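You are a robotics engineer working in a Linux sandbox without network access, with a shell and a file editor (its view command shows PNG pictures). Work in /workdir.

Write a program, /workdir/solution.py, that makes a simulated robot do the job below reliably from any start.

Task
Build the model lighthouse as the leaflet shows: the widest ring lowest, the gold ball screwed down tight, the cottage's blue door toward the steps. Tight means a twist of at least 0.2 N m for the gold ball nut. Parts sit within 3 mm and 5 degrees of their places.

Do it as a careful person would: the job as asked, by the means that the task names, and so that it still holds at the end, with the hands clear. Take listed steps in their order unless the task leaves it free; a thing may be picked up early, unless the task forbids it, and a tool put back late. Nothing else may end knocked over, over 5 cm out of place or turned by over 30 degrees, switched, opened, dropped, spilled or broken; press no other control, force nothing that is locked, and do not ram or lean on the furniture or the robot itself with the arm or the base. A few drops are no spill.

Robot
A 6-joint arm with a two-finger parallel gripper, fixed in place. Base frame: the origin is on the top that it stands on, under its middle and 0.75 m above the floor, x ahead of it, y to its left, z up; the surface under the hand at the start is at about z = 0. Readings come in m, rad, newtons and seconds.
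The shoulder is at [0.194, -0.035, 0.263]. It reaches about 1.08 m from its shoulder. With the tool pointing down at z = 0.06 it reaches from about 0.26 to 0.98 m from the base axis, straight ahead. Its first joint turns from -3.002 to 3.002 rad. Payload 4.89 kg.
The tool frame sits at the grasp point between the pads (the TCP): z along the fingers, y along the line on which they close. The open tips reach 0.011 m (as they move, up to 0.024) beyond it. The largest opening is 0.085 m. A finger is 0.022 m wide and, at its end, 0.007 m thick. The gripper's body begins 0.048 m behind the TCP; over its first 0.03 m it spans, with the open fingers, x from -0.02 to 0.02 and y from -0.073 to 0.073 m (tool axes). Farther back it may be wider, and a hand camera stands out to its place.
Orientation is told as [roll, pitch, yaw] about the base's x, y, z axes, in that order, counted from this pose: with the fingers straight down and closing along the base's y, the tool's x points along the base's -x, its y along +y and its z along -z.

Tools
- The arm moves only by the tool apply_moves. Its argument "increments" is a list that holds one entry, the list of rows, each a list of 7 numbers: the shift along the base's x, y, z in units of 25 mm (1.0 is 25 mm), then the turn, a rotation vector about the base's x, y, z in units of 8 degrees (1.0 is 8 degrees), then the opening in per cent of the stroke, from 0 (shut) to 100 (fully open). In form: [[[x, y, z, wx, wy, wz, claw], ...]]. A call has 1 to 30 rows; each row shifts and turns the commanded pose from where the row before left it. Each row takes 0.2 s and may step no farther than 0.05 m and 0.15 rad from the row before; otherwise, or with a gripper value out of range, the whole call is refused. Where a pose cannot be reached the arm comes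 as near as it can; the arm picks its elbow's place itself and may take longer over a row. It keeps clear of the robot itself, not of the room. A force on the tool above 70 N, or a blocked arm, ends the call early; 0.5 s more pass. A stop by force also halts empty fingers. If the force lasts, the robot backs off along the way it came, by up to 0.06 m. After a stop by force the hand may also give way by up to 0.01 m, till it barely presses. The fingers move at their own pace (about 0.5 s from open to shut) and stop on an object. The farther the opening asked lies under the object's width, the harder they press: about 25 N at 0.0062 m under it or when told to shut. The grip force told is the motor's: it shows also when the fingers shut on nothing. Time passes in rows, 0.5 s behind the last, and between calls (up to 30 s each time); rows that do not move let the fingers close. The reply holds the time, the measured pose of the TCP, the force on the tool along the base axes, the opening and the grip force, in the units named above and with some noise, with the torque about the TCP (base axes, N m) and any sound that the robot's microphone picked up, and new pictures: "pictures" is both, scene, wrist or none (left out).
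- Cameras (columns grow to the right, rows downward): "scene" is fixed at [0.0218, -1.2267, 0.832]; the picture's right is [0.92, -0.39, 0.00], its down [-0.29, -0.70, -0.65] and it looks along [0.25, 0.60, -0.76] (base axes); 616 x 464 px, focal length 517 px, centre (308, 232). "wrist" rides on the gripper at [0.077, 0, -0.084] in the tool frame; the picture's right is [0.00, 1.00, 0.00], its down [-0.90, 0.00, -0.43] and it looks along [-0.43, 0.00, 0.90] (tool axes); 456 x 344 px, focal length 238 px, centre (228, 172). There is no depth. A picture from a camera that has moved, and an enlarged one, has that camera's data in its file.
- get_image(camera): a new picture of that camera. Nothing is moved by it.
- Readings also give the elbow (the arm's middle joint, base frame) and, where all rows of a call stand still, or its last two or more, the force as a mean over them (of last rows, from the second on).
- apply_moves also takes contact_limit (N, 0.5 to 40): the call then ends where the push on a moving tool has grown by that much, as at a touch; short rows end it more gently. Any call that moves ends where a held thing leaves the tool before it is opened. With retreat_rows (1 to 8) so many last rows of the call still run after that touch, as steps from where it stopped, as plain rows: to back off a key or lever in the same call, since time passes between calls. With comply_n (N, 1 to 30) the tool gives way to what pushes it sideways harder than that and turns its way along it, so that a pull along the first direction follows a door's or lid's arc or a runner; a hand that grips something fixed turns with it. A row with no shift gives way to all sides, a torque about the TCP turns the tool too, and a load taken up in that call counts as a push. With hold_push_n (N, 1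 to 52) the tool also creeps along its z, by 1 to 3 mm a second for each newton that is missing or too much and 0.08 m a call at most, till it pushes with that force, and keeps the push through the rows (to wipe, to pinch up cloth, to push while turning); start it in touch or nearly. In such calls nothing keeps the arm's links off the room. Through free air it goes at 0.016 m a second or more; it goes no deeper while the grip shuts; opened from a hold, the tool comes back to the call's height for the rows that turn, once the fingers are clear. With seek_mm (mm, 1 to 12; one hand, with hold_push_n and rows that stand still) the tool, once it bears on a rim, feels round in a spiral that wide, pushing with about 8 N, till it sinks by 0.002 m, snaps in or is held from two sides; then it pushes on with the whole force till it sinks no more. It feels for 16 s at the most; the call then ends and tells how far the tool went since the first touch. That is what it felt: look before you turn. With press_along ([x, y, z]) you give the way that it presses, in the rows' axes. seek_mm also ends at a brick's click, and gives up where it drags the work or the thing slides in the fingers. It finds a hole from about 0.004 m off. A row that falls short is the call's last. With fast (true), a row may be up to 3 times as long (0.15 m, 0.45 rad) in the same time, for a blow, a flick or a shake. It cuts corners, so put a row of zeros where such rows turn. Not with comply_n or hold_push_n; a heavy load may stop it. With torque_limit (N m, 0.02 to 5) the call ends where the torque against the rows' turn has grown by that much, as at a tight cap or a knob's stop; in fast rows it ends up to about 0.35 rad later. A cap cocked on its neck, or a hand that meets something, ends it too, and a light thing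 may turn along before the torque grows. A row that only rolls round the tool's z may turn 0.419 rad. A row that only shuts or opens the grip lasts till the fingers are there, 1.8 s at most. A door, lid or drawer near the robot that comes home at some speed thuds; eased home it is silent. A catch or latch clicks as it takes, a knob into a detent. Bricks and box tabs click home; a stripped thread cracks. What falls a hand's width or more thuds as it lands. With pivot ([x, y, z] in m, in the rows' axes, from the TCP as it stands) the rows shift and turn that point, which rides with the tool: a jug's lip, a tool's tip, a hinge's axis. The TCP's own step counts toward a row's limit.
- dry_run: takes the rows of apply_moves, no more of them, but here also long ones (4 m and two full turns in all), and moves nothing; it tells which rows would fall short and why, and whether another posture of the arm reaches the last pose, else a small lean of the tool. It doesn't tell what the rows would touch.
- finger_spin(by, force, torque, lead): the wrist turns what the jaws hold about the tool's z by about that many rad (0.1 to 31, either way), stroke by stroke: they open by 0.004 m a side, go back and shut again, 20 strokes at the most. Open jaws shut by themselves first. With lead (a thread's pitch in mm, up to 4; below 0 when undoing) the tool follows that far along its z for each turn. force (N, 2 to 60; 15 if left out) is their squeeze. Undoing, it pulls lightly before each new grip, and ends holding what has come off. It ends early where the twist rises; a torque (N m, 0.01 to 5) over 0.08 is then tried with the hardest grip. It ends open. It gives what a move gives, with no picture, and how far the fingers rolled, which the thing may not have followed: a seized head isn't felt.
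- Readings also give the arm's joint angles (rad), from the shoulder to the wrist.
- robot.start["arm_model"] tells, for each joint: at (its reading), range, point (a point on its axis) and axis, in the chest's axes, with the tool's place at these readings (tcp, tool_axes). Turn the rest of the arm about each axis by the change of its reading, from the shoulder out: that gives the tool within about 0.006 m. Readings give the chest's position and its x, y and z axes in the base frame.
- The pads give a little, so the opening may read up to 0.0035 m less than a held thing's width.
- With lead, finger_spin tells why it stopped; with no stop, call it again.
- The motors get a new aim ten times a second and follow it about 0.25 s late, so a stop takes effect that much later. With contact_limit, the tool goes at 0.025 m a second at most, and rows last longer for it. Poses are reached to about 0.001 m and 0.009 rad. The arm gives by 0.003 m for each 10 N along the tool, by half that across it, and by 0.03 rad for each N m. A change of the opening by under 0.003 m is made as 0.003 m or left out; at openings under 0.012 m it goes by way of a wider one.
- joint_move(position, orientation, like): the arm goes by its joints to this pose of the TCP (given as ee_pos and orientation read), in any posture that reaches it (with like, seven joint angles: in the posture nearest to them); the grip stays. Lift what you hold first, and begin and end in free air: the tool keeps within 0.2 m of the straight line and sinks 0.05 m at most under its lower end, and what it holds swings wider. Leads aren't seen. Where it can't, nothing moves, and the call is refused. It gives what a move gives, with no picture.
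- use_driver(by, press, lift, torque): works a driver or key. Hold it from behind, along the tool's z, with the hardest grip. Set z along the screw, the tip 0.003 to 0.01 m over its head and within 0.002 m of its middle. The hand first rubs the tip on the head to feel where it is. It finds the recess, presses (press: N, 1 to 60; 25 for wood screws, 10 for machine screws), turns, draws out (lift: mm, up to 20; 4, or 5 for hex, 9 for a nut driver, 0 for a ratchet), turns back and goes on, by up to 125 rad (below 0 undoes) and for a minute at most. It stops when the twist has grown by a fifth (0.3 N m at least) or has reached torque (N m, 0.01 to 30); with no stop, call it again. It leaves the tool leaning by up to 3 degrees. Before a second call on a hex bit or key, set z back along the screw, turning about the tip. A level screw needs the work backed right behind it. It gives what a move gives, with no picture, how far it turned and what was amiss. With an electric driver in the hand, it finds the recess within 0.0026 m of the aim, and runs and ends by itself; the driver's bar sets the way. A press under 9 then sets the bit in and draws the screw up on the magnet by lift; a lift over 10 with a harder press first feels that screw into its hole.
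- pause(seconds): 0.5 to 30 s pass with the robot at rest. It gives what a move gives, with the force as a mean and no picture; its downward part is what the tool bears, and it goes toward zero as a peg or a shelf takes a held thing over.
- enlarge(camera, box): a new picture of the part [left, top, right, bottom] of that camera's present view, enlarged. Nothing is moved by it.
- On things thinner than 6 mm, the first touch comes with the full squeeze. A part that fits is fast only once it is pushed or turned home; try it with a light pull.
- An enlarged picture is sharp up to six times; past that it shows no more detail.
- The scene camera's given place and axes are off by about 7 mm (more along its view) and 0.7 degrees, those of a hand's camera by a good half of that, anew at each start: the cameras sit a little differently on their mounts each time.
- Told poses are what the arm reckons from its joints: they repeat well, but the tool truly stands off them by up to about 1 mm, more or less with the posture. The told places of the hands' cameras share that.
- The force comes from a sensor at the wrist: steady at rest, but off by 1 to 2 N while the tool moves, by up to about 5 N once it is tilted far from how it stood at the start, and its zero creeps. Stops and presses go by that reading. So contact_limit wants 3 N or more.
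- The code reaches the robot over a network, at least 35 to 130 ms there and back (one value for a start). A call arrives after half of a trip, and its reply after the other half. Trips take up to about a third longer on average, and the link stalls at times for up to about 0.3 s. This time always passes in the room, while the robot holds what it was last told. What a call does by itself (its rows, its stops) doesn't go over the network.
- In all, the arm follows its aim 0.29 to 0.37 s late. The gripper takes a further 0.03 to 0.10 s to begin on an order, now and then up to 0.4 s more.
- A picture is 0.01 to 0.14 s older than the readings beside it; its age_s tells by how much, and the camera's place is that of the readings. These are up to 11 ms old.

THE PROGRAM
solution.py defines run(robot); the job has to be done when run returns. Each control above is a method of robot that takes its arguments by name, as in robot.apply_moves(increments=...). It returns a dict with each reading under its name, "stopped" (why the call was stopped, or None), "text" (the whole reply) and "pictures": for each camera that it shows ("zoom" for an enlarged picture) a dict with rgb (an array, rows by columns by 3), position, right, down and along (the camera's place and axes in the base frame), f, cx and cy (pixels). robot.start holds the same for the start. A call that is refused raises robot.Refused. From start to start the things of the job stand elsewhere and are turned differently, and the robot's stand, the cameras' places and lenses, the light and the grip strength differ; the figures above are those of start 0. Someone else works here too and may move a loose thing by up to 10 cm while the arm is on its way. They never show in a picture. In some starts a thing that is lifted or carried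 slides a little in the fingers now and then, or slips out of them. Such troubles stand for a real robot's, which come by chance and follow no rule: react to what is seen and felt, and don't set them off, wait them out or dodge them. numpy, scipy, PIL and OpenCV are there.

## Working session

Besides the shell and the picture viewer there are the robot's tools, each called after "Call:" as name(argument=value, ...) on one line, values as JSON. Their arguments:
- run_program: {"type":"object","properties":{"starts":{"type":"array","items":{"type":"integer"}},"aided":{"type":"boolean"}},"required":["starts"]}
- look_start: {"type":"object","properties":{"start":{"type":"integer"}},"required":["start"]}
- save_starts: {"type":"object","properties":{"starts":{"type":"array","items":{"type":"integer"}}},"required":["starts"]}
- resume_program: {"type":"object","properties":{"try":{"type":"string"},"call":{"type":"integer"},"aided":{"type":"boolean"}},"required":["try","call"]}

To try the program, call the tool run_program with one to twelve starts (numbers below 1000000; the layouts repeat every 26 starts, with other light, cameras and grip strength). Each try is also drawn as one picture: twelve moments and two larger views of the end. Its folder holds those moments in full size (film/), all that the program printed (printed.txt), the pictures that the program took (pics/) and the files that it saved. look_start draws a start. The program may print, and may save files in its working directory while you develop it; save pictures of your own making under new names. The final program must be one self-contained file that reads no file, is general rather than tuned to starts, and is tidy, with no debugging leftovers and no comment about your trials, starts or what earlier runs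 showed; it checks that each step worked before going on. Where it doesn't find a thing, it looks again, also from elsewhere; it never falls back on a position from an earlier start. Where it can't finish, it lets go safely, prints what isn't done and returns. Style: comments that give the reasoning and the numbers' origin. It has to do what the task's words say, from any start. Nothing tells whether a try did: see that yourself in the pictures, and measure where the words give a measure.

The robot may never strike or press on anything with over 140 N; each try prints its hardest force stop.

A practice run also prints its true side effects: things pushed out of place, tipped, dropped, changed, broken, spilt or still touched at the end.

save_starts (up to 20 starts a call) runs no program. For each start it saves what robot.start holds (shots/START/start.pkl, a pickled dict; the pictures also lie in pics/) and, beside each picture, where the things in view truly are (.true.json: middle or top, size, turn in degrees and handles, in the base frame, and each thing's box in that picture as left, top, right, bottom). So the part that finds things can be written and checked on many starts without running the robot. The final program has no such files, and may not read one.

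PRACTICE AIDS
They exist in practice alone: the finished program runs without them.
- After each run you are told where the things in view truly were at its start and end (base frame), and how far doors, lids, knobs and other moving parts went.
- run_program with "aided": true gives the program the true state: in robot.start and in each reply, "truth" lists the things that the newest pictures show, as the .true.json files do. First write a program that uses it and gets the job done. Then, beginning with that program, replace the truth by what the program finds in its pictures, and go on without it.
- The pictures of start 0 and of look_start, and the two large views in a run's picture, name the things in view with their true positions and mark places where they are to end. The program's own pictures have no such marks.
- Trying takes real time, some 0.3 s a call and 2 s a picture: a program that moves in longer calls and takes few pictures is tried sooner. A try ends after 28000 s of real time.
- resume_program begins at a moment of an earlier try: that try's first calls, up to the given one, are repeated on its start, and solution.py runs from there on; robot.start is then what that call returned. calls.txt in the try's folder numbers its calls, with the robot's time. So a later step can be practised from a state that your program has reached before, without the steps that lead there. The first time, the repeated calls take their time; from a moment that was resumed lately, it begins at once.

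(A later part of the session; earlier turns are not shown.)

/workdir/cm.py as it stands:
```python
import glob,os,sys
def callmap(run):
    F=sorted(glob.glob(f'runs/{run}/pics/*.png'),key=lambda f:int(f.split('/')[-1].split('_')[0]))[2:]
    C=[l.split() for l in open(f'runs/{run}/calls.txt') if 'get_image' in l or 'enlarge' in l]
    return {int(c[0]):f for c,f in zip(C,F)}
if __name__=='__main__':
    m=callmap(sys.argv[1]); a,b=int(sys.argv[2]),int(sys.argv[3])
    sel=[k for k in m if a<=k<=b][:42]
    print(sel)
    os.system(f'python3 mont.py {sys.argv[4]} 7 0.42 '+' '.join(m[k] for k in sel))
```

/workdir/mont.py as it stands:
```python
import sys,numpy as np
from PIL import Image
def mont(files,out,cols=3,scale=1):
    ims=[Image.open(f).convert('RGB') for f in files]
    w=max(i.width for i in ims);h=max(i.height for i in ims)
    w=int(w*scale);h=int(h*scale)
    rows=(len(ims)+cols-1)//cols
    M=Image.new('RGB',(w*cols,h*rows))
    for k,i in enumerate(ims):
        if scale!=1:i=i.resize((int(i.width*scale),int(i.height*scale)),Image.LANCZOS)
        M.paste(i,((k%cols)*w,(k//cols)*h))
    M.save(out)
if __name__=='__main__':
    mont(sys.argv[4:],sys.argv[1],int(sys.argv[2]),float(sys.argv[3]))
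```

Call:
run_program(starts=[1012,1013,1014,1015,1016,1017,1018,1019,1020,1021,1022,1023])

```text
start 1012: the program ran to its end; ended at 1339 s after 516 calls; force stops 0; side effects: none; picture: runs/038_start1012/film.png
truly, at the start (base frame, m): grey model rock middle [0.565, -0.265, 0.112], turned 100.0 degrees; widest white tower ring middle [0.481, 0.06, 0.021], turned -49.0 degrees; wide red tower ring middle [0.397, -0.126, 0.021], turned 176.0 degrees; middle white tower ring middle [0.572, -0.009, 0.021], turned -45.0 degrees; narrow red tower ring middle [0.417, 0.004, 0.021], turned -49.0 degrees; narrowest white tower ring middle [0.353, -0.051, 0.021], turned -49.0 degrees; gallery middle [0.484, -0.074, 0.016], turned -56.0 degrees; yellow lens middle [0.743, -0.481, 0.02], turned -12.0 degrees; lantern glass middle [0.766, -0.533, 0.021], turned 42.0 degrees; round red roof middle [0.822, -0.403, 0.019], turned -9.0 degrees; white cottage middle [0.862, -0.289, 0.023], turned 9.0 degrees; cottage roof middle [0.938, -0.382, 0.025], turned 49.0 degrees; gold ball nut middle [0.942, -0.288, 0.013], turned 175.0 degrees; desk fan plug middle [0.607, 0.366, 0.15], turned -45.0 degrees; mosquito mat heater plug middle [0.769, 0.204, 0.15], turned -45.0 degrees; mosquito mat heater cord middle [0.775, 0.139, 0.027]
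truly, at the end (base frame, m): grey model rock middle [0.564, -0.266, 0.112], turned 99.0 degrees; widest white tower ring middle [0.553, -0.313, 0.037], turned -77.0 degrees; wide red tower ring middle [0.553, -0.313, 0.063], turned -169.0 degrees; middle white tower ring middle [0.554, -0.314, 0.089], turned -80.0 degrees; narrow red tower ring middle [0.554, -0.313, 0.115], turned -86.0 degrees; narrowest white tower ring middle [0.553, -0.313, 0.141], turned -62.0 degrees; gallery middle [0.554, -0.313, 0.162], turned -83.0 degrees; lantern glass middle [0.554, -0.314, 0.175], turned 62.0 degrees; round red roof middle [0.554, -0.313, 0.201], turned -19.0 degrees; white cottage middle [0.539, -0.22, 0.039], turned 99.0 degrees; cottage roof middle [0.539, -0.221, 0.065], turned 99.0 degrees; gold ball nut middle [0.554, -0.313, 0.223], turned -103.0 degrees; lighthouse ring board middle [0.446, -0.029, 0.004], turned -49.0 degrees
truly, parts that move: mosquito heater switch turns from -7 (shut) to 7 (open) degrees: -7 at the start, -7 to -7 on the way, -7 at the end; desk fan speed dial turns from 0 (shut) to 120 (open) degrees: 0 at the start, 0 to 0 on the way, 0 at the end
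The lighthouse is built, and its gold ball tightened to 0.35 N m.

start 1013: the program ran to its end; ended at 1460 s after 608 calls; force stops 0; side effects: none; picture: runs/038_start1013/film.png
truly, at the start (base frame, m): grey model rock middle [0.18, -0.561, 0.112], turned 71.0 degrees; widest white tower ring middle [0.397, -0.213, 0.021], turned -119.0 degrees; wide red tower ring middle [0.167, -0.344, 0.021], turned 179.0 degrees; middle white tower ring middle [0.38, -0.348, 0.021], turned 136.0 degrees; narrow red tower ring middle [0.304, -0.239, 0.021], turned 26.0 degrees; narrowest white tower ring middle [0.195, -0.233, 0.021], turned -90.0 degrees; gallery middle [0.283, -0.363, 0.016], turned 119.0 degrees; yellow lens middle [0.236, -0.765, 0.02], turned -73.0 degrees; lantern glass middle [0.223, -0.884, 0.024], turned -86.0 degrees; round red roof middle [0.301, -0.792, 0.019], turned -86.0 degrees; white cottage middle [0.391, -0.784, 0.023], turned 4.0 degrees; cottage roof middle [0.397, -0.872, 0.025], turned 4.0 degrees; gold ball nut middle [0.271, -0.853, 0.02], turned -73.0 degrees; desk fan plug middle [0.688, -0.12, 0.15], turned -90.0 degrees; mosquito mat heater plug middle [0.688, -0.35, 0.15], turned -90.0 degrees; desk fan middle [0.485, 0.071, 0.2], turned -75.0 degrees
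truly, at the end (base frame, m): grey model rock middle [0.173, -0.57, 0.112], turned 66.0 degrees; widest white tower ring middle [0.139, -0.603, 0.037], turned -140.0 degrees; wide red tower ring middle [0.139, -0.603, 0.063], turned -162.0 degrees; middle white tower ring middle [0.139, -0.603, 0.089], turned 99.0 degrees; narrow red tower ring middle [0.139, -0.603, 0.115], turned 2.0 degrees; narrowest white tower ring middle [0.139, -0.603, 0.141], turned -93.0 degrees; gallery middle [0.139, -0.603, 0.162], turned 97.0 degrees; yellow lens middle [0.139, -0.603, 0.175], turned -72.0 degrees; lantern glass middle [0.138, -0.604, 0.175], turned -89.0 degrees; round red roof middle [0.139, -0.603, 0.201], turned -96.0 degrees; white cottage middle [0.177, -0.518, 0.039], turned 66.0 degrees; cottage roof middle [0.177, -0.518, 0.065], turned -114.0 degrees; gold ball nut middle [0.139, -0.603, 0.223], turned 118.0 degrees; lighthouse ring board middle [0.281, -0.276, 0.004], turned -90.0 degrees
truly, parts that move: mosquito heater switch turns from -7 (shut) to 7 (open) degrees: -7 at the start, -7 to -7 on the way, -7 at the end
The cottage roof has left its place.
Trouble with the cottage roof: it slipped out of the fingers.
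Trouble with the cottage roof: it slipped out of the fingers.
Trouble with the cottage roof: it slipped out of the fingers.
The lighthouse is built, and its gold ball tightened to 0.35 N m.

start 1014: the program ran to its end; ended at 1389 s after 582 calls; force stops 0; side effects: none; picture: runs/038_start1014/film.png
truly, at the start (base frame, m): grey model rock middle [0.221, -0.579, 0.112], turned -135.0 degrees; widest white tower ring middle [0.381, -0.253, 0.019], turned 5.0 degrees; wide red tower ring middle [0.129, -0.361, 0.021], turned 100.0 degrees; middle white tower ring middle [0.389, -0.364, 0.019], turned 175.0 degrees; narrow red tower ring middle [0.241, -0.274, 0.021], turned -83.0 degrees; narrowest white tower ring middle [0.156, -0.283, 0.021], turned -83.0 degrees; gallery middle [0.251, -0.361, 0.016], turned -83.0 degrees; yellow lens middle [0.156, -0.891, 0.02], turned 176.0 degrees; lantern glass middle [0.169, -0.934, 0.024], turned -83.0 degrees; round red roof middle [0.21, -0.845, 0.019], turned -136.0 degrees; white cottage middle [0.332, -0.826, 0.023], turned 7.0 degrees; cottage roof middle [0.336, -0.893, 0.025], turned 130.0 degrees; gold ball nut middle [0.127, -0.811, 0.02], turned -145.0 degrees; lighthouse ring board middle [0.246, -0.317, 0.004], turned -83.0 degrees; mosquito heater switch middle [0.46, -0.56, 0.025], turned to -7.0 degrees (shut -7.0, open 7.0); mosquito mat heater plug middle [0.638, -0.4, 0.15], turned -90.0 degrees
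truly, at the end (base frame, m): grey model rock middle [0.223, -0.578, 0.112], turned -135.0 degrees; widest white tower ring middle [0.267, -0.559, 0.037], turned -64.0 degrees; wide red tower ring middle [0.266, -0.559, 0.063], turned 134.0 degrees; middle white tower ring middle [0.266, -0.559, 0.089], turned 139.0 degrees; narrow red tower ring middle [0.266, -0.559, 0.115], turned -72.0 degrees; narrowest white tower ring middle [0.267, -0.559, 0.141], turned -57.0 degrees; gallery middle [0.267, -0.559, 0.162], turned -82.0 degrees; lantern glass middle [0.267, -0.56, 0.175], turned -60.0 degrees; round red roof middle [0.267, -0.559, 0.201], turned 121.0 degrees; white cottage middle [0.2, -0.625, 0.039], turned -135.0 degrees; cottage roof middle [0.2, -0.625, 0.065], turned -135.0 degrees; gold ball nut middle [0.266, -0.559, 0.223], turned -147.0 degrees; lighthouse ring board middle [0.246, -0.318, 0.004], turned -84.0 degrees
truly, parts that move: mosquito heater switch turns from -7 (shut) to 7 (open) degrees: -7 at the start, -7 to -7 on the way, -7 at the end
Trouble with the round roof: it slipped out of the fingers.
Trouble with the round roof: it slipped out of the fingers.
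The lighthouse is built, and its gold ball tightened to 0.35 N m.

start 1015: the program ran to its end; ended at 1434 s after 580 calls; force stops 0; side effects: none; picture: runs/038_start1015/film.png
truly, at the start (base frame, m): grey model rock middle [0.099, -0.668, 0.112], turned -136.0 degrees; widest white tower ring middle [0.31, -0.246, 0.021], turned 117.0 degrees; wide red tower ring middle [0.072, -0.379, 0.021], turned -101.0 degrees; middle white tower ring middle [0.335, -0.351, 0.019], turned 86.0 degrees; narrow red tower ring middle [0.196, -0.282, 0.021], turned -89.0 degrees; narrowest white tower ring middle [0.081, -0.298, 0.021], turned -32.0 degrees; gallery middle [0.197, -0.37, 0.016], turned -89.0 degrees; yellow lens middle [0.221, -0.947, 0.02], turned 178.0 degrees; lantern glass middle [0.11, -0.95, 0.024], turned -90.0 degrees; round red roof middle [0.178, -0.858, 0.019], turned -180.0 degrees; white cottage middle [0.29, -0.834, 0.023], turned -160.0 degrees; cottage roof middle [0.298, -0.937, 0.025], turned -86.0 degrees; gold ball nut middle [0.003, -0.896, 0.013], turned -100.0 degrees
truly, at the end (base frame, m): grey model rock middle [0.112, -0.665, 0.112], turned -138.0 degrees; widest white tower ring middle [0.157, -0.647, 0.037], turned 147.0 degrees; wide red tower ring middle [0.156, -0.648, 0.063], turned -138.0 degrees; middle white tower ring middle [0.157, -0.648, 0.089], turned 51.0 degrees; narrow red tower ring middle [0.157, -0.648, 0.115], turned -88.0 degrees; narrowest white tower ring middle [0.157, -0.648, 0.141], turned -46.0 degrees; gallery middle [0.157, -0.648, 0.162], turned -98.0 degrees; yellow lens middle [0.156, -0.647, 0.175], turned 158.0 degrees; lantern glass middle [0.157, -0.648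, 0.175], turned -76.0 degrees; round red roof middle [0.157, -0.648, 0.201], turned -167.0 degrees; white cottage middle [0.087, -0.71, 0.039], turned -138.0 degrees; cottage roof middle [0.086, -0.71, 0.065], turned 42.0 degrees; gold ball nut middle [0.157, -0.648, 0.223], turned -96.0 degrees; lighthouse ring board middle [0.196, -0.326, 0.004], turned -89.0 degrees; desk fan vanes middle [0.345, 0.01, 0.265], turned to 0.0 degrees (shut 0.0, open 180.0)
truly, parts that move: desk fan vanes turns from 0 (shut) to 180 (open) degrees: 0 at the start, 0 to 0 on the way, 0 at the end; mosquito heater switch turns from -7 (shut) to 7 (open) degrees: -7 at the start, -7 to -7 on the way, -7 at the end; desk fan speed dial turns from 0 (shut) to 120 (open) degrees: 0 at the start, 0 to 0 on the way, 0 at the end
Trouble with the gold ball nut: it could not be set down handily.
The lighthouse is built, and its gold ball tightened to 0.35 N m.

start 1016: the program ran to its end; ended at 1144 s after 465 calls; force stops 0; side effects: none; picture: runs/038_start1016/film.png
truly, at the start (base frame, m): grey model rock middle [0.269, -0.598, 0.112], turned 103.0 degrees; widest white tower ring middle [0.423, -0.23, 0.021], turned 71.0 degrees; wide red tower ring middle [0.215, -0.314, 0.021], turned -90.0 degrees; middle white tower ring middle [0.396, -0.338, 0.021], turned -89.0 degrees; narrow red tower ring middle [0.3, -0.226, 0.021], turned -90.0 degrees; narrowest white tower ring middle [0.234, -0.23, 0.021], turned 138.0 degrees; gallery middle [0.3, -0.314, 0.016], turned -90.0 degrees; yellow lens middle [0.231, -0.85, 0.02], turned 5.0 degrees; lantern glass middle [0.21, -0.9, 0.024], turned -90.0 degrees; round red roof middle [0.306, -0.792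, 0.019], turned 11.0 degrees; white cottage middle [0.411, -0.833, 0.023], turned 53.0 degrees; cottage roof middle [0.176, -0.833, 0.025], turned 8.0 degrees; gold ball nut middle [0.29, -0.862, 0.02], turned -137.0 degrees; lighthouse ring board middle [0.3, -0.27, 0.004], turned -90.0 degrees; mosquito heater switch middle [0.51, -0.51, 0.025], turned to -7.0 degrees (shut -7.0, open 7.0)
truly, at the end (base frame, m): grey model rock middle [0.268, -0.601, 0.112], turned 104.0 degrees; widest white tower ring middle [0.262, -0.649, 0.037], turned 27.0 degrees; wide red tower ring middle [0.262, -0.649, 0.063], turned -116.0 degrees; middle white tower ring middle [0.262, -0.648, 0.089], turned -105.0 degrees; narrow red tower ring middle [0.262, -0.648, 0.115], turned -92.0 degrees; narrowest white tower ring middle [0.262, -0.649, 0.141], turned 145.0 degrees; gallery middle [0.262, -0.649, 0.162], turned -98.0 degrees; lantern glass middle [0.262, -0.649, 0.175], turned -70.0 degrees; round red roof middle [0.262, -0.648, 0.201], turned 22.0 degrees; white cottage middle [0.24, -0.557, 0.039], turned 104.0 degrees; cottage roof middle [0.24, -0.557, 0.065], turned 104.0 degrees; gold ball nut middle [0.262, -0.648, 0.223], turned -139.0 degrees
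truly, parts that move: mosquito heater switch turns from -7 (shut) to 7 (open) degrees: -7 at the start, -7 to -7 on the way, -7 at the end; desk fan speed dial turns from 0 (shut) to 120 (open) degrees: 0 at the start, 0 to 0 on the way, 0 at the end
The lighthouse is built, and its gold ball tightened to 0.35 N m.

start 1017: the program ran to its end; ended at 1537 s after 605 calls; force stops 0; side effects: none; picture: runs/038_start1017/film.png
truly, at the start (base frame, m): grey model rock middle [0.185, -0.619, 0.112], turned -98.0 degrees; widest white tower ring middle [0.391, -0.222, 0.019], turned 72.0 degrees; wide red tower ring middle [0.173, -0.325, 0.021], turned 94.0 degrees; middle white tower ring middle [0.343, -0.351, 0.021], turned -97.0 degrees; narrow red tower ring middle [0.241, -0.235, 0.021], turned 113.0 degrees; narrowest white tower ring middle [0.146, -0.232, 0.021], turned 69.0 degrees; gallery middle [0.248, -0.311, 0.016], turned -93.0 degrees; yellow lens middle [0.15, -0.75, 0.009], turned 180.0 degrees; lantern glass middle [0.144, -0.825, 0.024], turned 159.0 degrees; round red roof middle [0.221, -0.835, 0.019], turned 165.0 degrees; white cottage middle [0.35, -0.787, 0.023], turned -138.0 degrees; cottage roof middle [0.335, -0.902, 0.025], turned 0.0 degrees; gold ball nut middle [0.269, -0.909, 0.02], turned -143.0 degrees; lighthouse parts board middle [0.25, -0.86, 0.004], turned -90.0 degrees
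truly, at the end (base frame, m): grey model rock middle [0.189, -0.61, 0.112], turned -96.0 degrees; widest white tower ring middle [0.21, -0.567, 0.037], turned -7.0 degrees; wide red tower ring middle [0.21, -0.567, 0.063], turned 113.0 degrees; middle white tower ring middle [0.21, -0.568, 0.089], turned -117.0 degrees; narrow red tower ring middle [0.211, -0.567, 0.115], turned 113.0 degrees; narrowest white tower ring middle [0.211, -0.568, 0.141], turned 57.0 degrees; gallery middle [0.211, -0.568, 0.162], turned -97.0 degrees; lantern glass middle [0.21, -0.568, 0.175], turned 172.0 degrees; round red roof middle [0.21, -0.568, 0.201], turned 111.0 degrees; white cottage middle [0.2, -0.661, 0.039], turned -95.0 degrees; cottage roof middle [0.2, -0.661, 0.065], turned 85.0 degrees; gold ball nut middle [0.21, -0.568, 0.223], turned -160.0 degrees; lighthouse ring board middle [0.25, -0.267, 0.004], turned -93.0 degrees
truly, parts that move: mosquito heater switch turns from -7 (shut) to 7 (open) degrees: -7 at the start, -7 to -7 on the way, -7 at the end
Trouble with the middle white ring: it slipped out of the fingers.
Trouble with the narrowest white ring: the arm did not arrive (the pose is out of reach).
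Trouble with the round roof: it slipped out of the fingers.
The lighthouse is built, and its gold ball tightened to 0.35 N m.

start 1018: the program ran to its end; ended at 1422 s after 560 calls; force stops 0; side effects: none; picture: runs/038_start1018/film.png
truly, at the start (base frame, m): grey model rock middle [0.241, -0.538, 0.112], turned 176.0 degrees; widest white tower ring middle [0.439, -0.19, 0.019], turned -152.0 degrees; wide red tower ring middle [0.159, -0.358, 0.019], turned 100.0 degrees; middle white tower ring middle [0.428, -0.328, 0.021], turned -15.0 degrees; narrow red tower ring middle [0.3, -0.226, 0.021], turned -90.0 degrees; narrowest white tower ring middle [0.215, -0.226, 0.021], turned -90.0 degrees; gallery middle [0.3, -0.314, 0.016], turned -90.0 degrees; yellow lens middle [0.393, -0.832, 0.02], turned 13.0 degrees; lantern glass middle [0.175, -0.864, 0.024], turned -164.0 degrees; round red roof middle [0.269, -0.782, 0.019], turned 174.0 degrees; white cottage middle [0.342, -0.808, 0.023], turned -92.0 degrees; cottage roof middle [0.363, -0.899, 0.025], turned -2.0 degrees; gold ball nut middle [0.475, -0.794, 0.013], turned 104.0 degrees
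truly, at the end (base frame, m): grey model rock middle [0.242, -0.538, 0.112], turned 176.0 degrees; widest white tower ring middle [0.284, -0.558, 0.037], turned 141.0 degrees; wide red tower ring middle [0.284, -0.558, 0.063], turned 111.0 degrees; middle white tower ring middle [0.285, -0.558, 0.089], turned -37.0 degrees; narrow red tower ring middle [0.285, -0.558, 0.115], turned -96.0 degrees; narrowest white tower ring middle [0.285, -0.559, 0.141], turned -85.0 degrees; gallery middle [0.285, -0.559, 0.162], turned -102.0 degrees; lantern glass middle [0.285, -0.56, 0.175], turned -151.0 degrees; round red roof middle [0.284, -0.559, 0.201], turned -176.0 degrees; white cottage middle [0.191, -0.551, 0.039], turned 176.0 degrees; cottage roof middle [0.192, -0.551, 0.065], turned -5.0 degrees; gold ball nut middle [0.284, -0.559, 0.223], turned -73.0 degrees; lighthouse ring board middle [0.3, -0.27, 0.004], turned -90.0 degrees
truly, parts that move: mosquito heater switch turns from -7 (shut) to 7 (open) degrees: -7 at the start, -7 to -7 on the way, -7 at the end; desk fan vanes turns from 0 (shut) to 180 (open) degrees: 0 at the start, 0 to 0 on the way, 0 at the end; desk fan speed dial turns from 0 (shut) to 120 (open) degrees: 0 at the start, 0 to 0 on the way, 0 at the end
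The lighthouse is built, and its gold ball tightened to 0.35 N m.

start 1019: the program ran to its end; ended at 1162 s after 468 calls; force stops 0; side effects: none; picture: runs/038_start1019/film.png
truly, at the start (base frame, m): grey model rock middle [0.628, -0.264, 0.112], turned 98.0 degrees; widest white tower ring middle [0.52, 0.106, 0.019], turned 114.0 degrees; wide red tower ring middle [0.379, -0.124, 0.021], turned -52.0 degrees; middle white tower ring middle [0.565, -0.008, 0.021], turned -66.0 degrees; narrow red tower ring middle [0.405, -0.011, 0.021], turned 58.0 degrees; narrowest white tower ring middle [0.347, -0.043, 0.021], turned -45.0 degrees; gallery middle [0.488, -0.058, 0.016], turned 128.0 degrees; yellow lens middle [0.848, -0.427, 0.02], turned -43.0 degrees; lantern glass middle [0.762, -0.514, 0.024], turned -150.0 degrees; round red roof middle [0.885, -0.342, 0.019], turned 177.0 degrees; white cottage middle [0.698, -0.459, 0.022], turned 23.0 degrees; cottage roof middle [0.938, -0.398, 0.025], turned 42.0 degrees; gold ball nut middle [0.823, -0.393, 0.02], turned -136.0 degrees; lighthouse ring board middle [0.438, -0.014, 0.004], turned -45.0 degrees; mosquito heater switch middle [0.757, -0.035, 0.025], turned to -7.0 degrees (shut -7.0, open 7.0); mosquito mat heater middle [0.797, -0.009, 0.028], turned -45.0 degrees
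truly, at the end (base frame, m): grey model rock middle [0.626, -0.268, 0.112], turned 94.0 degrees; widest white tower ring middle [0.612, -0.314, 0.037], turned 40.0 degrees; wide red tower ring middle [0.612, -0.314, 0.063], turned -72.0 degrees; middle white tower ring middle [0.612, -0.314, 0.089], turned -91.0 degrees; narrow red tower ring middle [0.611, -0.313, 0.115], turned 49.0 degrees; narrowest white tower ring middle [0.612, -0.314, 0.141], turned -48.0 degrees; gallery middle [0.612, -0.314, 0.162], turned 112.0 degrees; lantern glass middle [0.613, -0.315, 0.175], turned -138.0 degrees; round red roof middle [0.611, -0.313, 0.201], turned 176.0 degrees; white cottage middle [0.605, -0.22, 0.039], turned 94.0 degrees; cottage roof middle [0.605, -0.221, 0.065], turned 94.0 degrees; gold ball nut middle [0.612, -0.313, 0.223], turned -141.0 degrees; lighthouse ring board middle [0.438, -0.014, 0.004], turned -45.0 degrees
truly, parts that move: mosquito heater switch turns from -7 (shut) to 7 (open) degrees: -7 at the start, -7 to -7 on the way, -7 at the end; desk fan speed dial turns from 0 (shut) to 120 (open) degrees: 0 at the start, 0 to 0 on the way, 0 at the end
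The lighthouse is built, and its gold ball tightened to 0.35 N m.

start 1020: the program ran to its end; ended at 1136 s after 464 calls; force stops 0; side effects: none; picture: runs/038_start1020/film.png
truly, at the start (base frame, m): grey model rock middle [0.186, -0.595, 0.112], turned -103.0 degrees; widest white tower ring middle [0.424, -0.224, 0.021], turned -7.0 degrees; wide red tower ring middle [0.174, -0.372, 0.019], turned -130.0 degrees; middle white tower ring middle [0.385, -0.314, 0.021], turned -90.0 degrees; narrow red tower ring middle [0.3, -0.226, 0.021], turned -90.0 degrees; narrowest white tower ring middle [0.228, -0.225, 0.021], turned -45.0 degrees; gallery middle [0.3, -0.314, 0.016], turned -90.0 degrees; yellow lens middle [0.245, -0.835, 0.02], turned 8.0 degrees; lantern glass middle [0.24, -0.894, 0.024], turned -80.0 degrees; round red roof middle [0.295, -0.815, 0.019], turned -90.0 degrees; white cottage middle [0.418, -0.812, 0.023], turned -174.0 degrees; cottage roof middle [0.385, -0.902, 0.025], turned 0.0 degrees; gold ball nut middle [0.302, -0.867, 0.02], turned 179.0 degrees; mosquito mat heater plug middle [0.688, -0.35, 0.15], turned -90.0 degrees; lighthouse ring board middle [0.3, -0.27, 0.004], turned -90.0 degrees; mosquito heater switch middle [0.51, -0.51, 0.025], turned to -7.0 degrees (shut -7.0, open 7.0)
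truly, at the end (base frame, m): grey model rock middle [0.187, -0.593, 0.112], turned -103.0 degrees; widest white tower ring middle [0.214, -0.554, 0.037], turned -108.0 degrees; wide red tower ring middle [0.214, -0.554, 0.063], turned -110.0 degrees; middle white tower ring middle [0.214, -0.554, 0.089], turned -119.0 degrees; narrow red tower ring middle [0.213, -0.554, 0.115], turned -105.0 degrees; narrowest white tower ring middle [0.214, -0.554, 0.141], turned -49.0 degrees; gallery middle [0.214, -0.554, 0.162], turned -111.0 degrees; yellow lens middle [0.214, -0.554, 0.175], turned 13.0 degrees; lantern glass middle [0.214, -0.554, 0.175], turned -75.0 degrees; round red roof middle [0.214, -0.554, 0.201], turned -90.0 degrees; white cottage middle [0.193, -0.645, 0.039], turned -103.0 degrees; cottage roof middle [0.193, -0.644, 0.065], turned 77.0 degrees; gold ball nut middle [0.214, -0.554, 0.223], turned 166.0 degrees; lighthouse ring board middle [0.3, -0.27, 0.004], turned -90.0 degrees
truly, parts that move: mosquito heater switch turns from -7 (shut) to 7 (open) degrees: -7 at the start, -7 to -7 on the way, -7 at the end; desk fan vanes turns from 0 (shut) to 180 (open) degrees: 0 at the start, 0 to 0 on the way, 0 at the end; desk fan speed dial turns from 0 (shut) to 120 (open) degrees: 0 at the start, 0 to 0 on the way, 0 at the end
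The lighthouse is built, and its gold ball tightened to 0.35 N m.

start 1021: the program ran to its end; ended at 1266 s after 494 calls; force stops 0; side effects: none; picture: runs/038_start1021/film.png
truly, at the start (base frame, m): grey model rock middle [0.55, -0.298, 0.112], turned -82.0 degrees; widest white tower ring middle [0.444, 0.124, 0.02], turned 130.0 degrees; wide red tower ring middle [0.409, -0.105, 0.021], turned -45.0 degrees; middle white tower ring middle [0.525, 0.059, 0.021], turned -25.0 degrees; narrow red tower ring middle [0.407, 0.017, 0.021], turned -45.0 degrees; narrowest white tower ring middle [0.347, -0.043, 0.021], turned -45.0 degrees; gallery middle [0.509, -0.069, 0.016], turned -48.0 degrees; yellow lens middle [0.676, -0.467, 0.009], turned 113.0 degrees; lantern glass middle [0.789, -0.519, 0.024], turned 154.0 degrees; round red roof middle [0.804, -0.369, 0.019], turned -143.0 degrees; white cottage middle [0.874, -0.326, 0.023], turned 48.0 degrees; cottage roof middle [0.926, -0.375, 0.025], turned -93.0 degrees; gold ball nut middle [0.875, -0.457, 0.02], turned -42.0 degrees; lighthouse ring board middle [0.438, -0.014, 0.004], turned -45.0 degrees
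truly, at the end (base frame, m): grey model rock middle [0.55, -0.297, 0.112], turned -82.0 degrees; widest white tower ring middle [0.561, -0.251, 0.037], turned 168.0 degrees; wide red tower ring middle [0.561, -0.251, 0.063], turned -80.0 degrees; middle white tower ring middle [0.561, -0.251, 0.089], turned -54.0 degrees; narrow red tower ring middle [0.562, -0.251, 0.115], turned -55.0 degrees; gallery middle [0.562, -0.251, 0.162], turned -61.0 degrees; lantern glass middle [0.561, -0.251, 0.175], turned 167.0 degrees; round red roof middle [0.562, -0.251, 0.201], turned -142.0 degrees; white cottage middle [0.574, -0.344, 0.039], turned -82.0 degrees; cottage roof middle [0.574, -0.344, 0.065], turned -82.0 degrees; gold ball nut middle [0.561, -0.25, 0.223], turned -98.0 degrees
truly, parts that move: mosquito heater switch turns from -7 (shut) to 7 (open) degrees: -7 at the start, -7 to -7 on the way, -7 at the end; desk fan speed dial turns from 0 (shut) to 120 (open) degrees: 0 at the start, 0 to 0 on the way, 0 at the end
The lighthouse is built, and its gold ball tightened to 0.35 N m.

start 1022: the program ran to its end; ended at 1474 s after 575 calls; force stops 0; side effects: none; picture: runs/038_start1022/film.png
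truly, at the start (base frame, m): grey model rock middle [0.096, -0.641, 0.112], turned -30.0 degrees; widest white tower ring middle [0.299, -0.223, 0.021], turned -150.0 degrees; wide red tower ring middle [0.098, -0.405, 0.021], turned 134.0 degrees; middle white tower ring middle [0.294, -0.385, 0.021], turned 7.0 degrees; narrow red tower ring middle [0.191, -0.271, 0.021], turned -85.0 degrees; narrowest white tower ring middle [0.12, -0.287, 0.021], turned 163.0 degrees; gallery middle [0.199, -0.358, 0.016], turned -85.0 degrees; yellow lens middle [0.216, -0.815, 0.02], turned 169.0 degrees; lantern glass middle [0.097, -0.882, 0.024], turned 172.0 degrees; round red roof middle [0.17, -0.927, 0.019], turned -97.0 degrees; white cottage middle [0.272, -0.826, 0.023], turned 149.0 degrees; cottage roof middle [0.271, -0.927, 0.025], turned 5.0 degrees; gold ball nut middle [0.067, -0.823, 0.02], turned 111.0 degrees; lighthouse parts board middle [0.183, -0.893, 0.004], turned -85.0 degrees
truly, at the end (base frame, m): grey model rock middle [0.096, -0.639, 0.112], turned -30.0 degrees; widest white tower ring middle [0.066, -0.603, 0.037], turned 66.0 degrees; wide red tower ring middle [0.066, -0.602, 0.063], turned 157.0 degrees; middle white tower ring middle [0.066, -0.603, 0.089], turned -25.0 degrees; narrow red tower ring middle [0.066, -0.603, 0.115], turned -95.0 degrees; narrowest white tower ring middle [0.066, -0.603, 0.141], turned 151.0 degrees; gallery middle [0.066, -0.603, 0.162], turned -114.0 degrees; yellow lens middle [0.066, -0.603, 0.175], turned 149.0 degrees; lantern glass middle [0.065, -0.604, 0.175], turned 160.0 degrees; round red roof middle [0.066, -0.603, 0.201], turned -98.0 degrees; white cottage middle [0.146, -0.65, 0.039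], turned -30.0 degrees; cottage roof middle [0.146, -0.65, 0.065], turned -30.0 degrees; gold ball nut middle [0.066, -0.602, 0.223], turned 100.0 degrees; desk fan vanes middle [0.345, 0.01, 0.265], turned to 0.0 degrees (shut 0.0, open 180.0); lighthouse ring board middle [0.195, -0.314, 0.004], turned -85.0 degrees
truly, parts that move: desk fan vanes turns from 0 (shut) to 180 (open) degrees: 0 at the start, 0 to 0 on the way, 0 at the end; mosquito heater switch turns from -7 (shut) to 7 (open) degrees: -7 at the start, -7 to -7 on the way, -7 at the end; desk fan speed dial turns from 0 (shut) to 120 (open) degrees: 0 at the start, 0 to 0 on the way, 0 at the end
Trouble with the lantern glass: it has been moved.
The lighthouse is built, and its gold ball tightened to 0.35 N m.

start 1023: the program ran to its end; ended at 1135 s after 488 calls; force stops 0; side effects: none; picture: runs/038_start1023/film.png
truly, at the start (base frame, m): grey model rock middle [0.231, -0.541, 0.112], turned -14.0 degrees; widest white tower ring middle [0.417, -0.217, 0.021], turned 60.0 degrees; wide red tower ring middle [0.22, -0.372, 0.019], turned -1.0 degrees; middle white tower ring middle [0.385, -0.314, 0.021], turned -90.0 degrees; narrow red tower ring middle [0.3, -0.226, 0.021], turned -90.0 degrees; narrowest white tower ring middle [0.172, -0.241, 0.021], turned -120.0 degrees; gallery middle [0.3, -0.314, 0.016], turned -90.0 degrees; yellow lens middle [0.183, -0.838, 0.02], turned -170.0 degrees; lantern glass middle [0.233, -0.89, 0.024], turned 147.0 degrees; round red roof middle [0.371, -0.838, 0.019], turned 104.0 degrees; white cottage middle [0.42, -0.758, 0.02], turned -106.0 degrees; cottage roof middle [0.385, -0.902, 0.025], turned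 0.0 degrees; gold ball nut middle [0.182, -0.773, 0.02], turned 34.0 degrees; mosquito heater switch middle [0.51, -0.51, 0.025], turned to -7.0 degrees (shut -7.0, open 7.0); lighthouse ring board middle [0.3, -0.27, 0.004], turned -90.0 degrees; mosquito mat heater middle [0.558, -0.52, 0.028], turned -90.0 degrees
truly, at the end (base frame, m): grey model rock middle [0.154, -0.507, 0.112], turned -14.0 degrees; widest white tower ring middle [0.114, -0.48, 0.037], turned 33.0 degrees; wide red tower ring middle [0.115, -0.48, 0.063], turned -12.0 degrees; middle white tower ring middle [0.114, -0.48, 0.089], turned -138.0 degrees; narrow red tower ring middle [0.114, -0.481, 0.115], turned -120.0 degrees; gallery middle [0.114, -0.481, 0.162], turned -125.0 degrees; lantern glass middle [0.114, -0.482, 0.175], turned 138.0 degrees; round red roof middle [0.114, -0.481, 0.201], turned 86.0 degrees; white cottage middle [0.205, -0.503, 0.039], turned -13.0 degrees; cottage roof middle [0.205, -0.503, 0.065], turned -13.0 degrees; gold ball nut middle [0.114, -0.48, 0.223], turned 14.0 degrees; lighthouse ring board middle [0.3, -0.27, 0.004], turned -90.0 degrees
truly, parts that move: mosquito heater switch turns from -7 (shut) to 7 (open) degrees: -7 at the start, -7 to -7 on the way, -7 at the end
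The lighthouse is built, and its gold ball tightened to 0.35 N m.
```

```bash
cd /workdir; cmp solution.py final_v2.py && echo same; grep -n finger_spin runs/038_start1013/calls.txt; wc -l runs/038_start1013/calls.txt
```

```text
same
595:595 1331.7 s finger_spin
596:596 1402.3 s finger_spin
597:597 1442.8 s finger_spin
608 runs/038_start1013/calls.txt
```

View /workdir/runs/038_start1013/film.png

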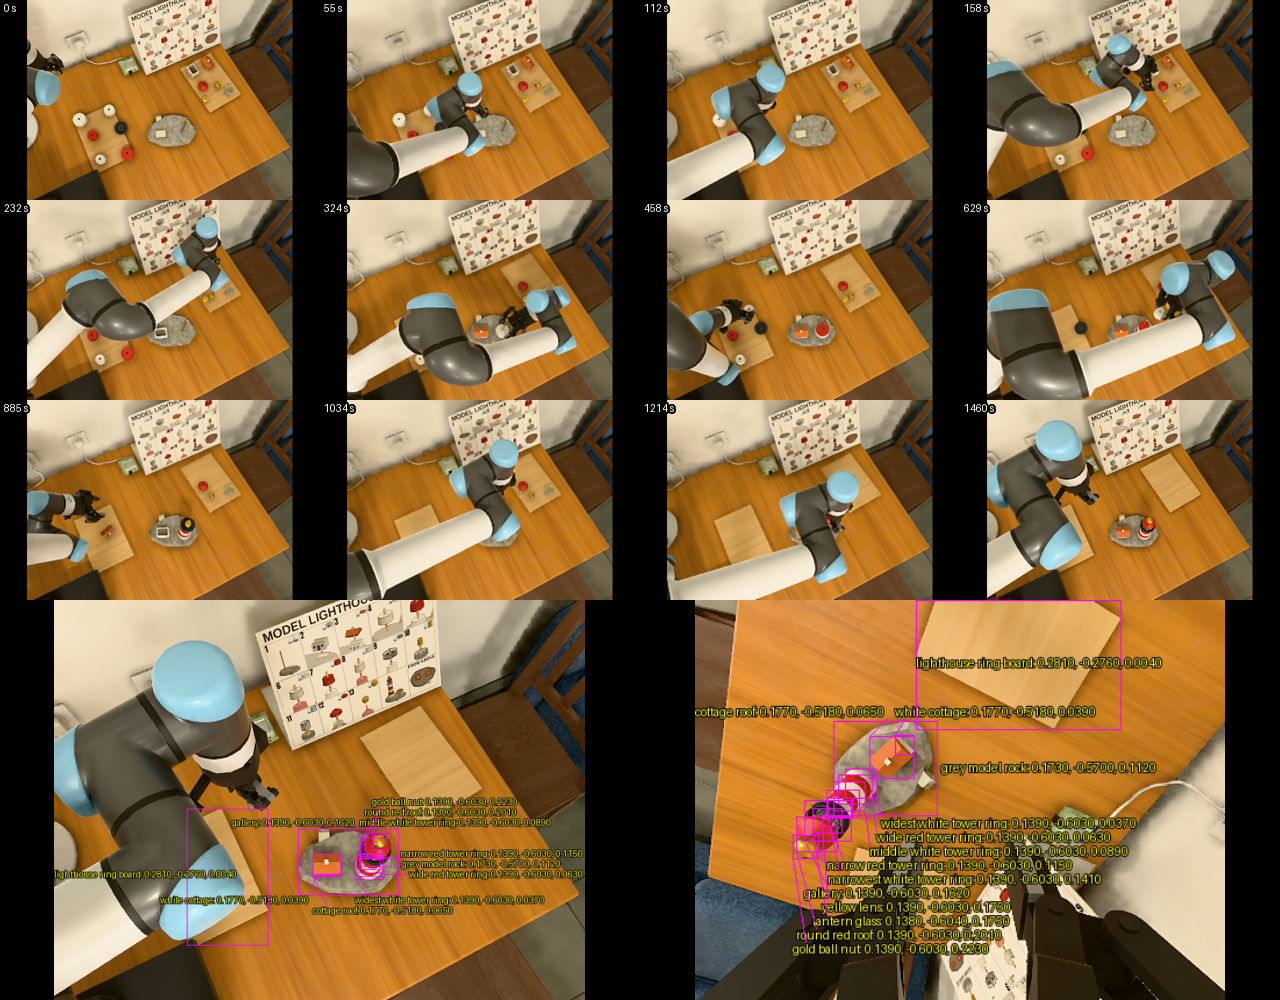

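```bash
cd /workdir; awk '$2>620 && $2<800 {printf "%s:%s:%s ", $1,int($2),substr($4,1,1)}' runs/038_start1013/calls.txt; echo; a=$(awk '$2>615{print $1; exit}' runs/038_start1013/calls.txt); python3 cm.py 038_start1013 $a $((a+75)) v/a.png
```

```text
271:621:a 272:621:e 273:623:a 274:623:e 275:628:a 276:628:e 277:630:a 278:630:e 279:632:a 280:632:e 281:634:a 282:634:e 283:639:a 284:640:a 285:640:e 286:653:a 287:654:a 288:656:a 289:657:a 290:658:a 291:665:a 292:665:e 293:668:a 294:668:e 295:675:a 296:675:g 297:676:e 298:680:a 299:680:e 300:684:a 301:687:a 302:687:e 303:688:a 304:691:a 305:693:a 306:693:e 307:694:a 308:695:e 309:700:a 310:700:e 311:702:a 312:702:e 313:704:a 314:704:e 315:706:a 316:706:e 317:711:a 318:714:a 319:717:a 320:718:a 321:719:a 322:721:a 323:726:a 324:726:e 325:730:a 326:730:e 327:734:a 328:734:g 329:735:e 330:738:e 331:741:a 332:741:e 333:745:a 334:749:a 335:749:e 336:750:a 337:753:a 338:754:a 339:754:e 340:756:a 341:756:e 342:759:a 343:759:e 344:761:a 345:762:e 346:764:a 347:764:e 348:766:a 349:766:e 350:770:a 351:771:a 352:771:e 353:787:a 354:788:a 355:790:a 356:791:a 357:795:a 358:795:e 
[268, 272, 274, 276, 278, 280, 282, 285, 292, 294, 296, 297, 299, 302, 306, 308, 310, 312, 314, 316, 324, 326, 328, 329, 330, 332, 335, 339, 341]
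```

View /workdir/v/a.png

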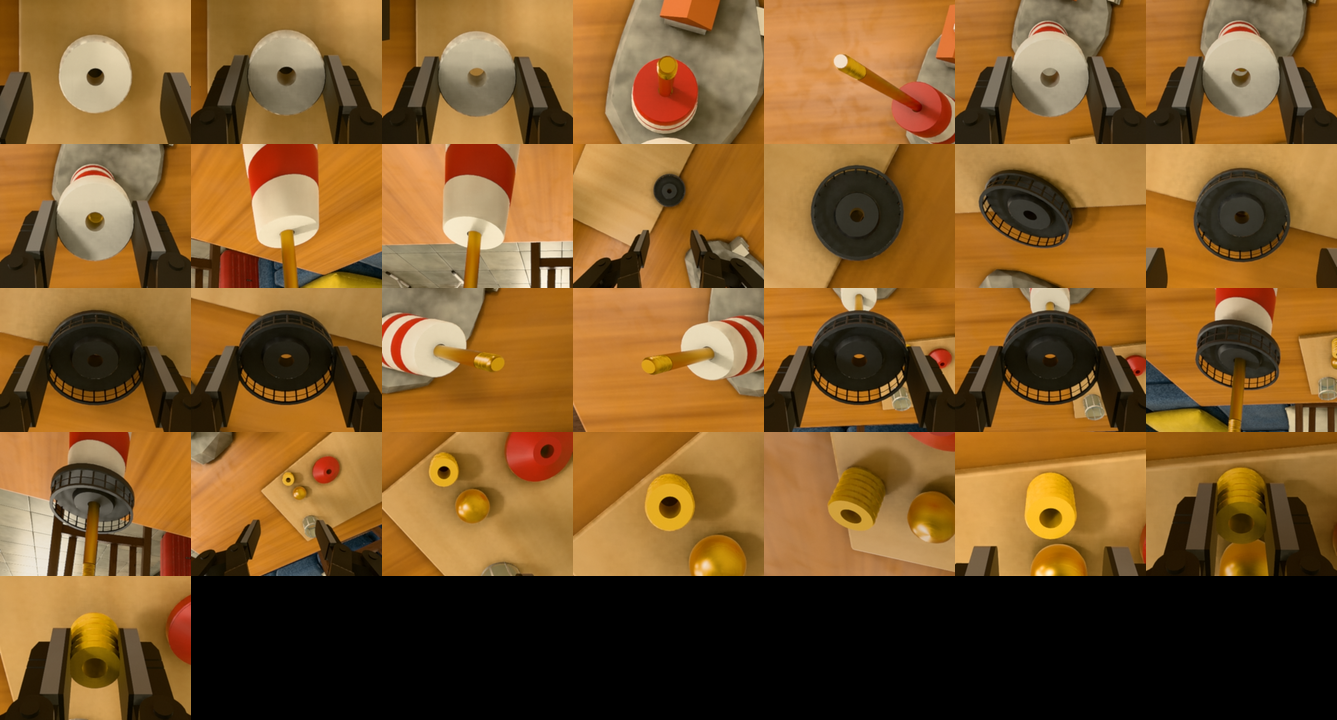

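```bash
cd /workdir; n=$(grep -m1 finger_spin runs/038_start1015/calls.txt | cut -d' ' -f1); python3 - <<EOF
from cm import callmap
import os
m=callmap('038_start1015'); sel=[k for k in m if $n-150<=k<=$n]
print(sel)
os.system('python3 mont.py v/a.png 10 0.3 '+' '.join(m[k] for k in sel[-70:]))
EOF
```

```text
[417, 418, 419, 421, 424, 428, 430, 432, 434, 436, 438, 441, 447, 449, 451, 452, 454, 456, 459, 463, 465, 467, 473, 474, 476, 478, 481, 485, 487, 489, 495, 496, 498, 500, 503, 507, 509, 511, 517, 518, 519, 521, 523, 526, 530, 532, 535, 541, 542, 543, 545, 547, 550, 554, 556, 558, 560, 562, 564]
```

View /workdir/v/a.png

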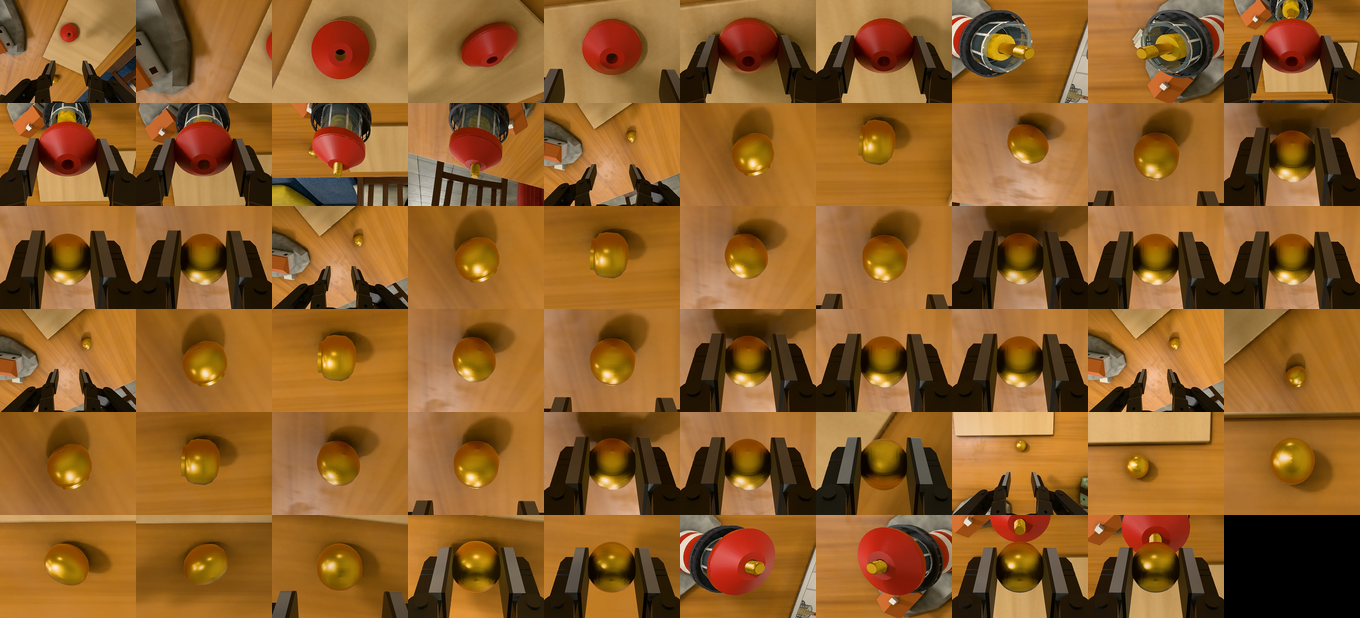

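```bash
cd /workdir; python3 - <<EOF
from cm import callmap
import os
m=callmap('038_start1013'); sel=[k for k in m if 385<=k<=500]
print(sel)
os.system('python3 mont.py v/a.png 10 0.3 '+' '.join(m[k] for k in sel[:60]))
EOF
grep -n "COTTAGE_ROOF" -A6 src/c_models.py | sed -n 1,40p
```

```text
[385, 388, 392, 394, 396, 402, 403, 404, 405, 407, 410, 414, 416, 418, 423, 424, 426, 427, 429, 432, 436, 438, 443, 444, 446, 447, 449, 452, 456, 458, 460, 465, 466, 467, 469, 470, 472, 475, 479, 481, 483, 485, 487, 489, 495, 497, 499]
185:COTTAGE_ROOF = Kind("cottage roof",
186-                    Shape(GABLED, Block(box((-4, 4), (-4, 4), (20, 33))), Block(box((-21, 21), (-14, 14), (0, 6.5)))),
187-                    "brick", (*PLINTH_AT, ROCK_TOP + 24),
188-                    side_grips(58, (7, 20), (90,)) + side_grips(44, (6, 11), leans=(0, 15, 25, 65, 90))
189-                    + chimney_grips(GABLED),
190-                    HALF_ROUND, [-UP, EX, (0, 0.77, 0.63)], sure=0.5)
191-GALLERY = Kind("gallery",
--
212:PARTS = [COTTAGE, COTTAGE_ROOF, *RINGS, GALLERY, LENS, GLASS, ROUND_ROOF, NUT]
213-
214-# The rock's origin is under its rod, with x toward the plinth and the steps on the -y side.
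215-ROCK_BODY = Block([(x, y, ROCK_TOP) for x, y in [
216-    (-52, 7.5), (-13, 46.3), (20, 49), (88, 42.8), (138.8, 12.5), (143.8, -11.3), (117.8, -53.8), (60.6, -78),
217-    (32.5, -80.6), (-32, -58.4), (-51, -14.4)]] + [(x, y, 0) for x, y in [
218-        (-66, 4), (-64, -17), (-41, -62), (34, -89), (100, -66), (131, -56), (154.5, -7), (147, 19), (92, 50),
```

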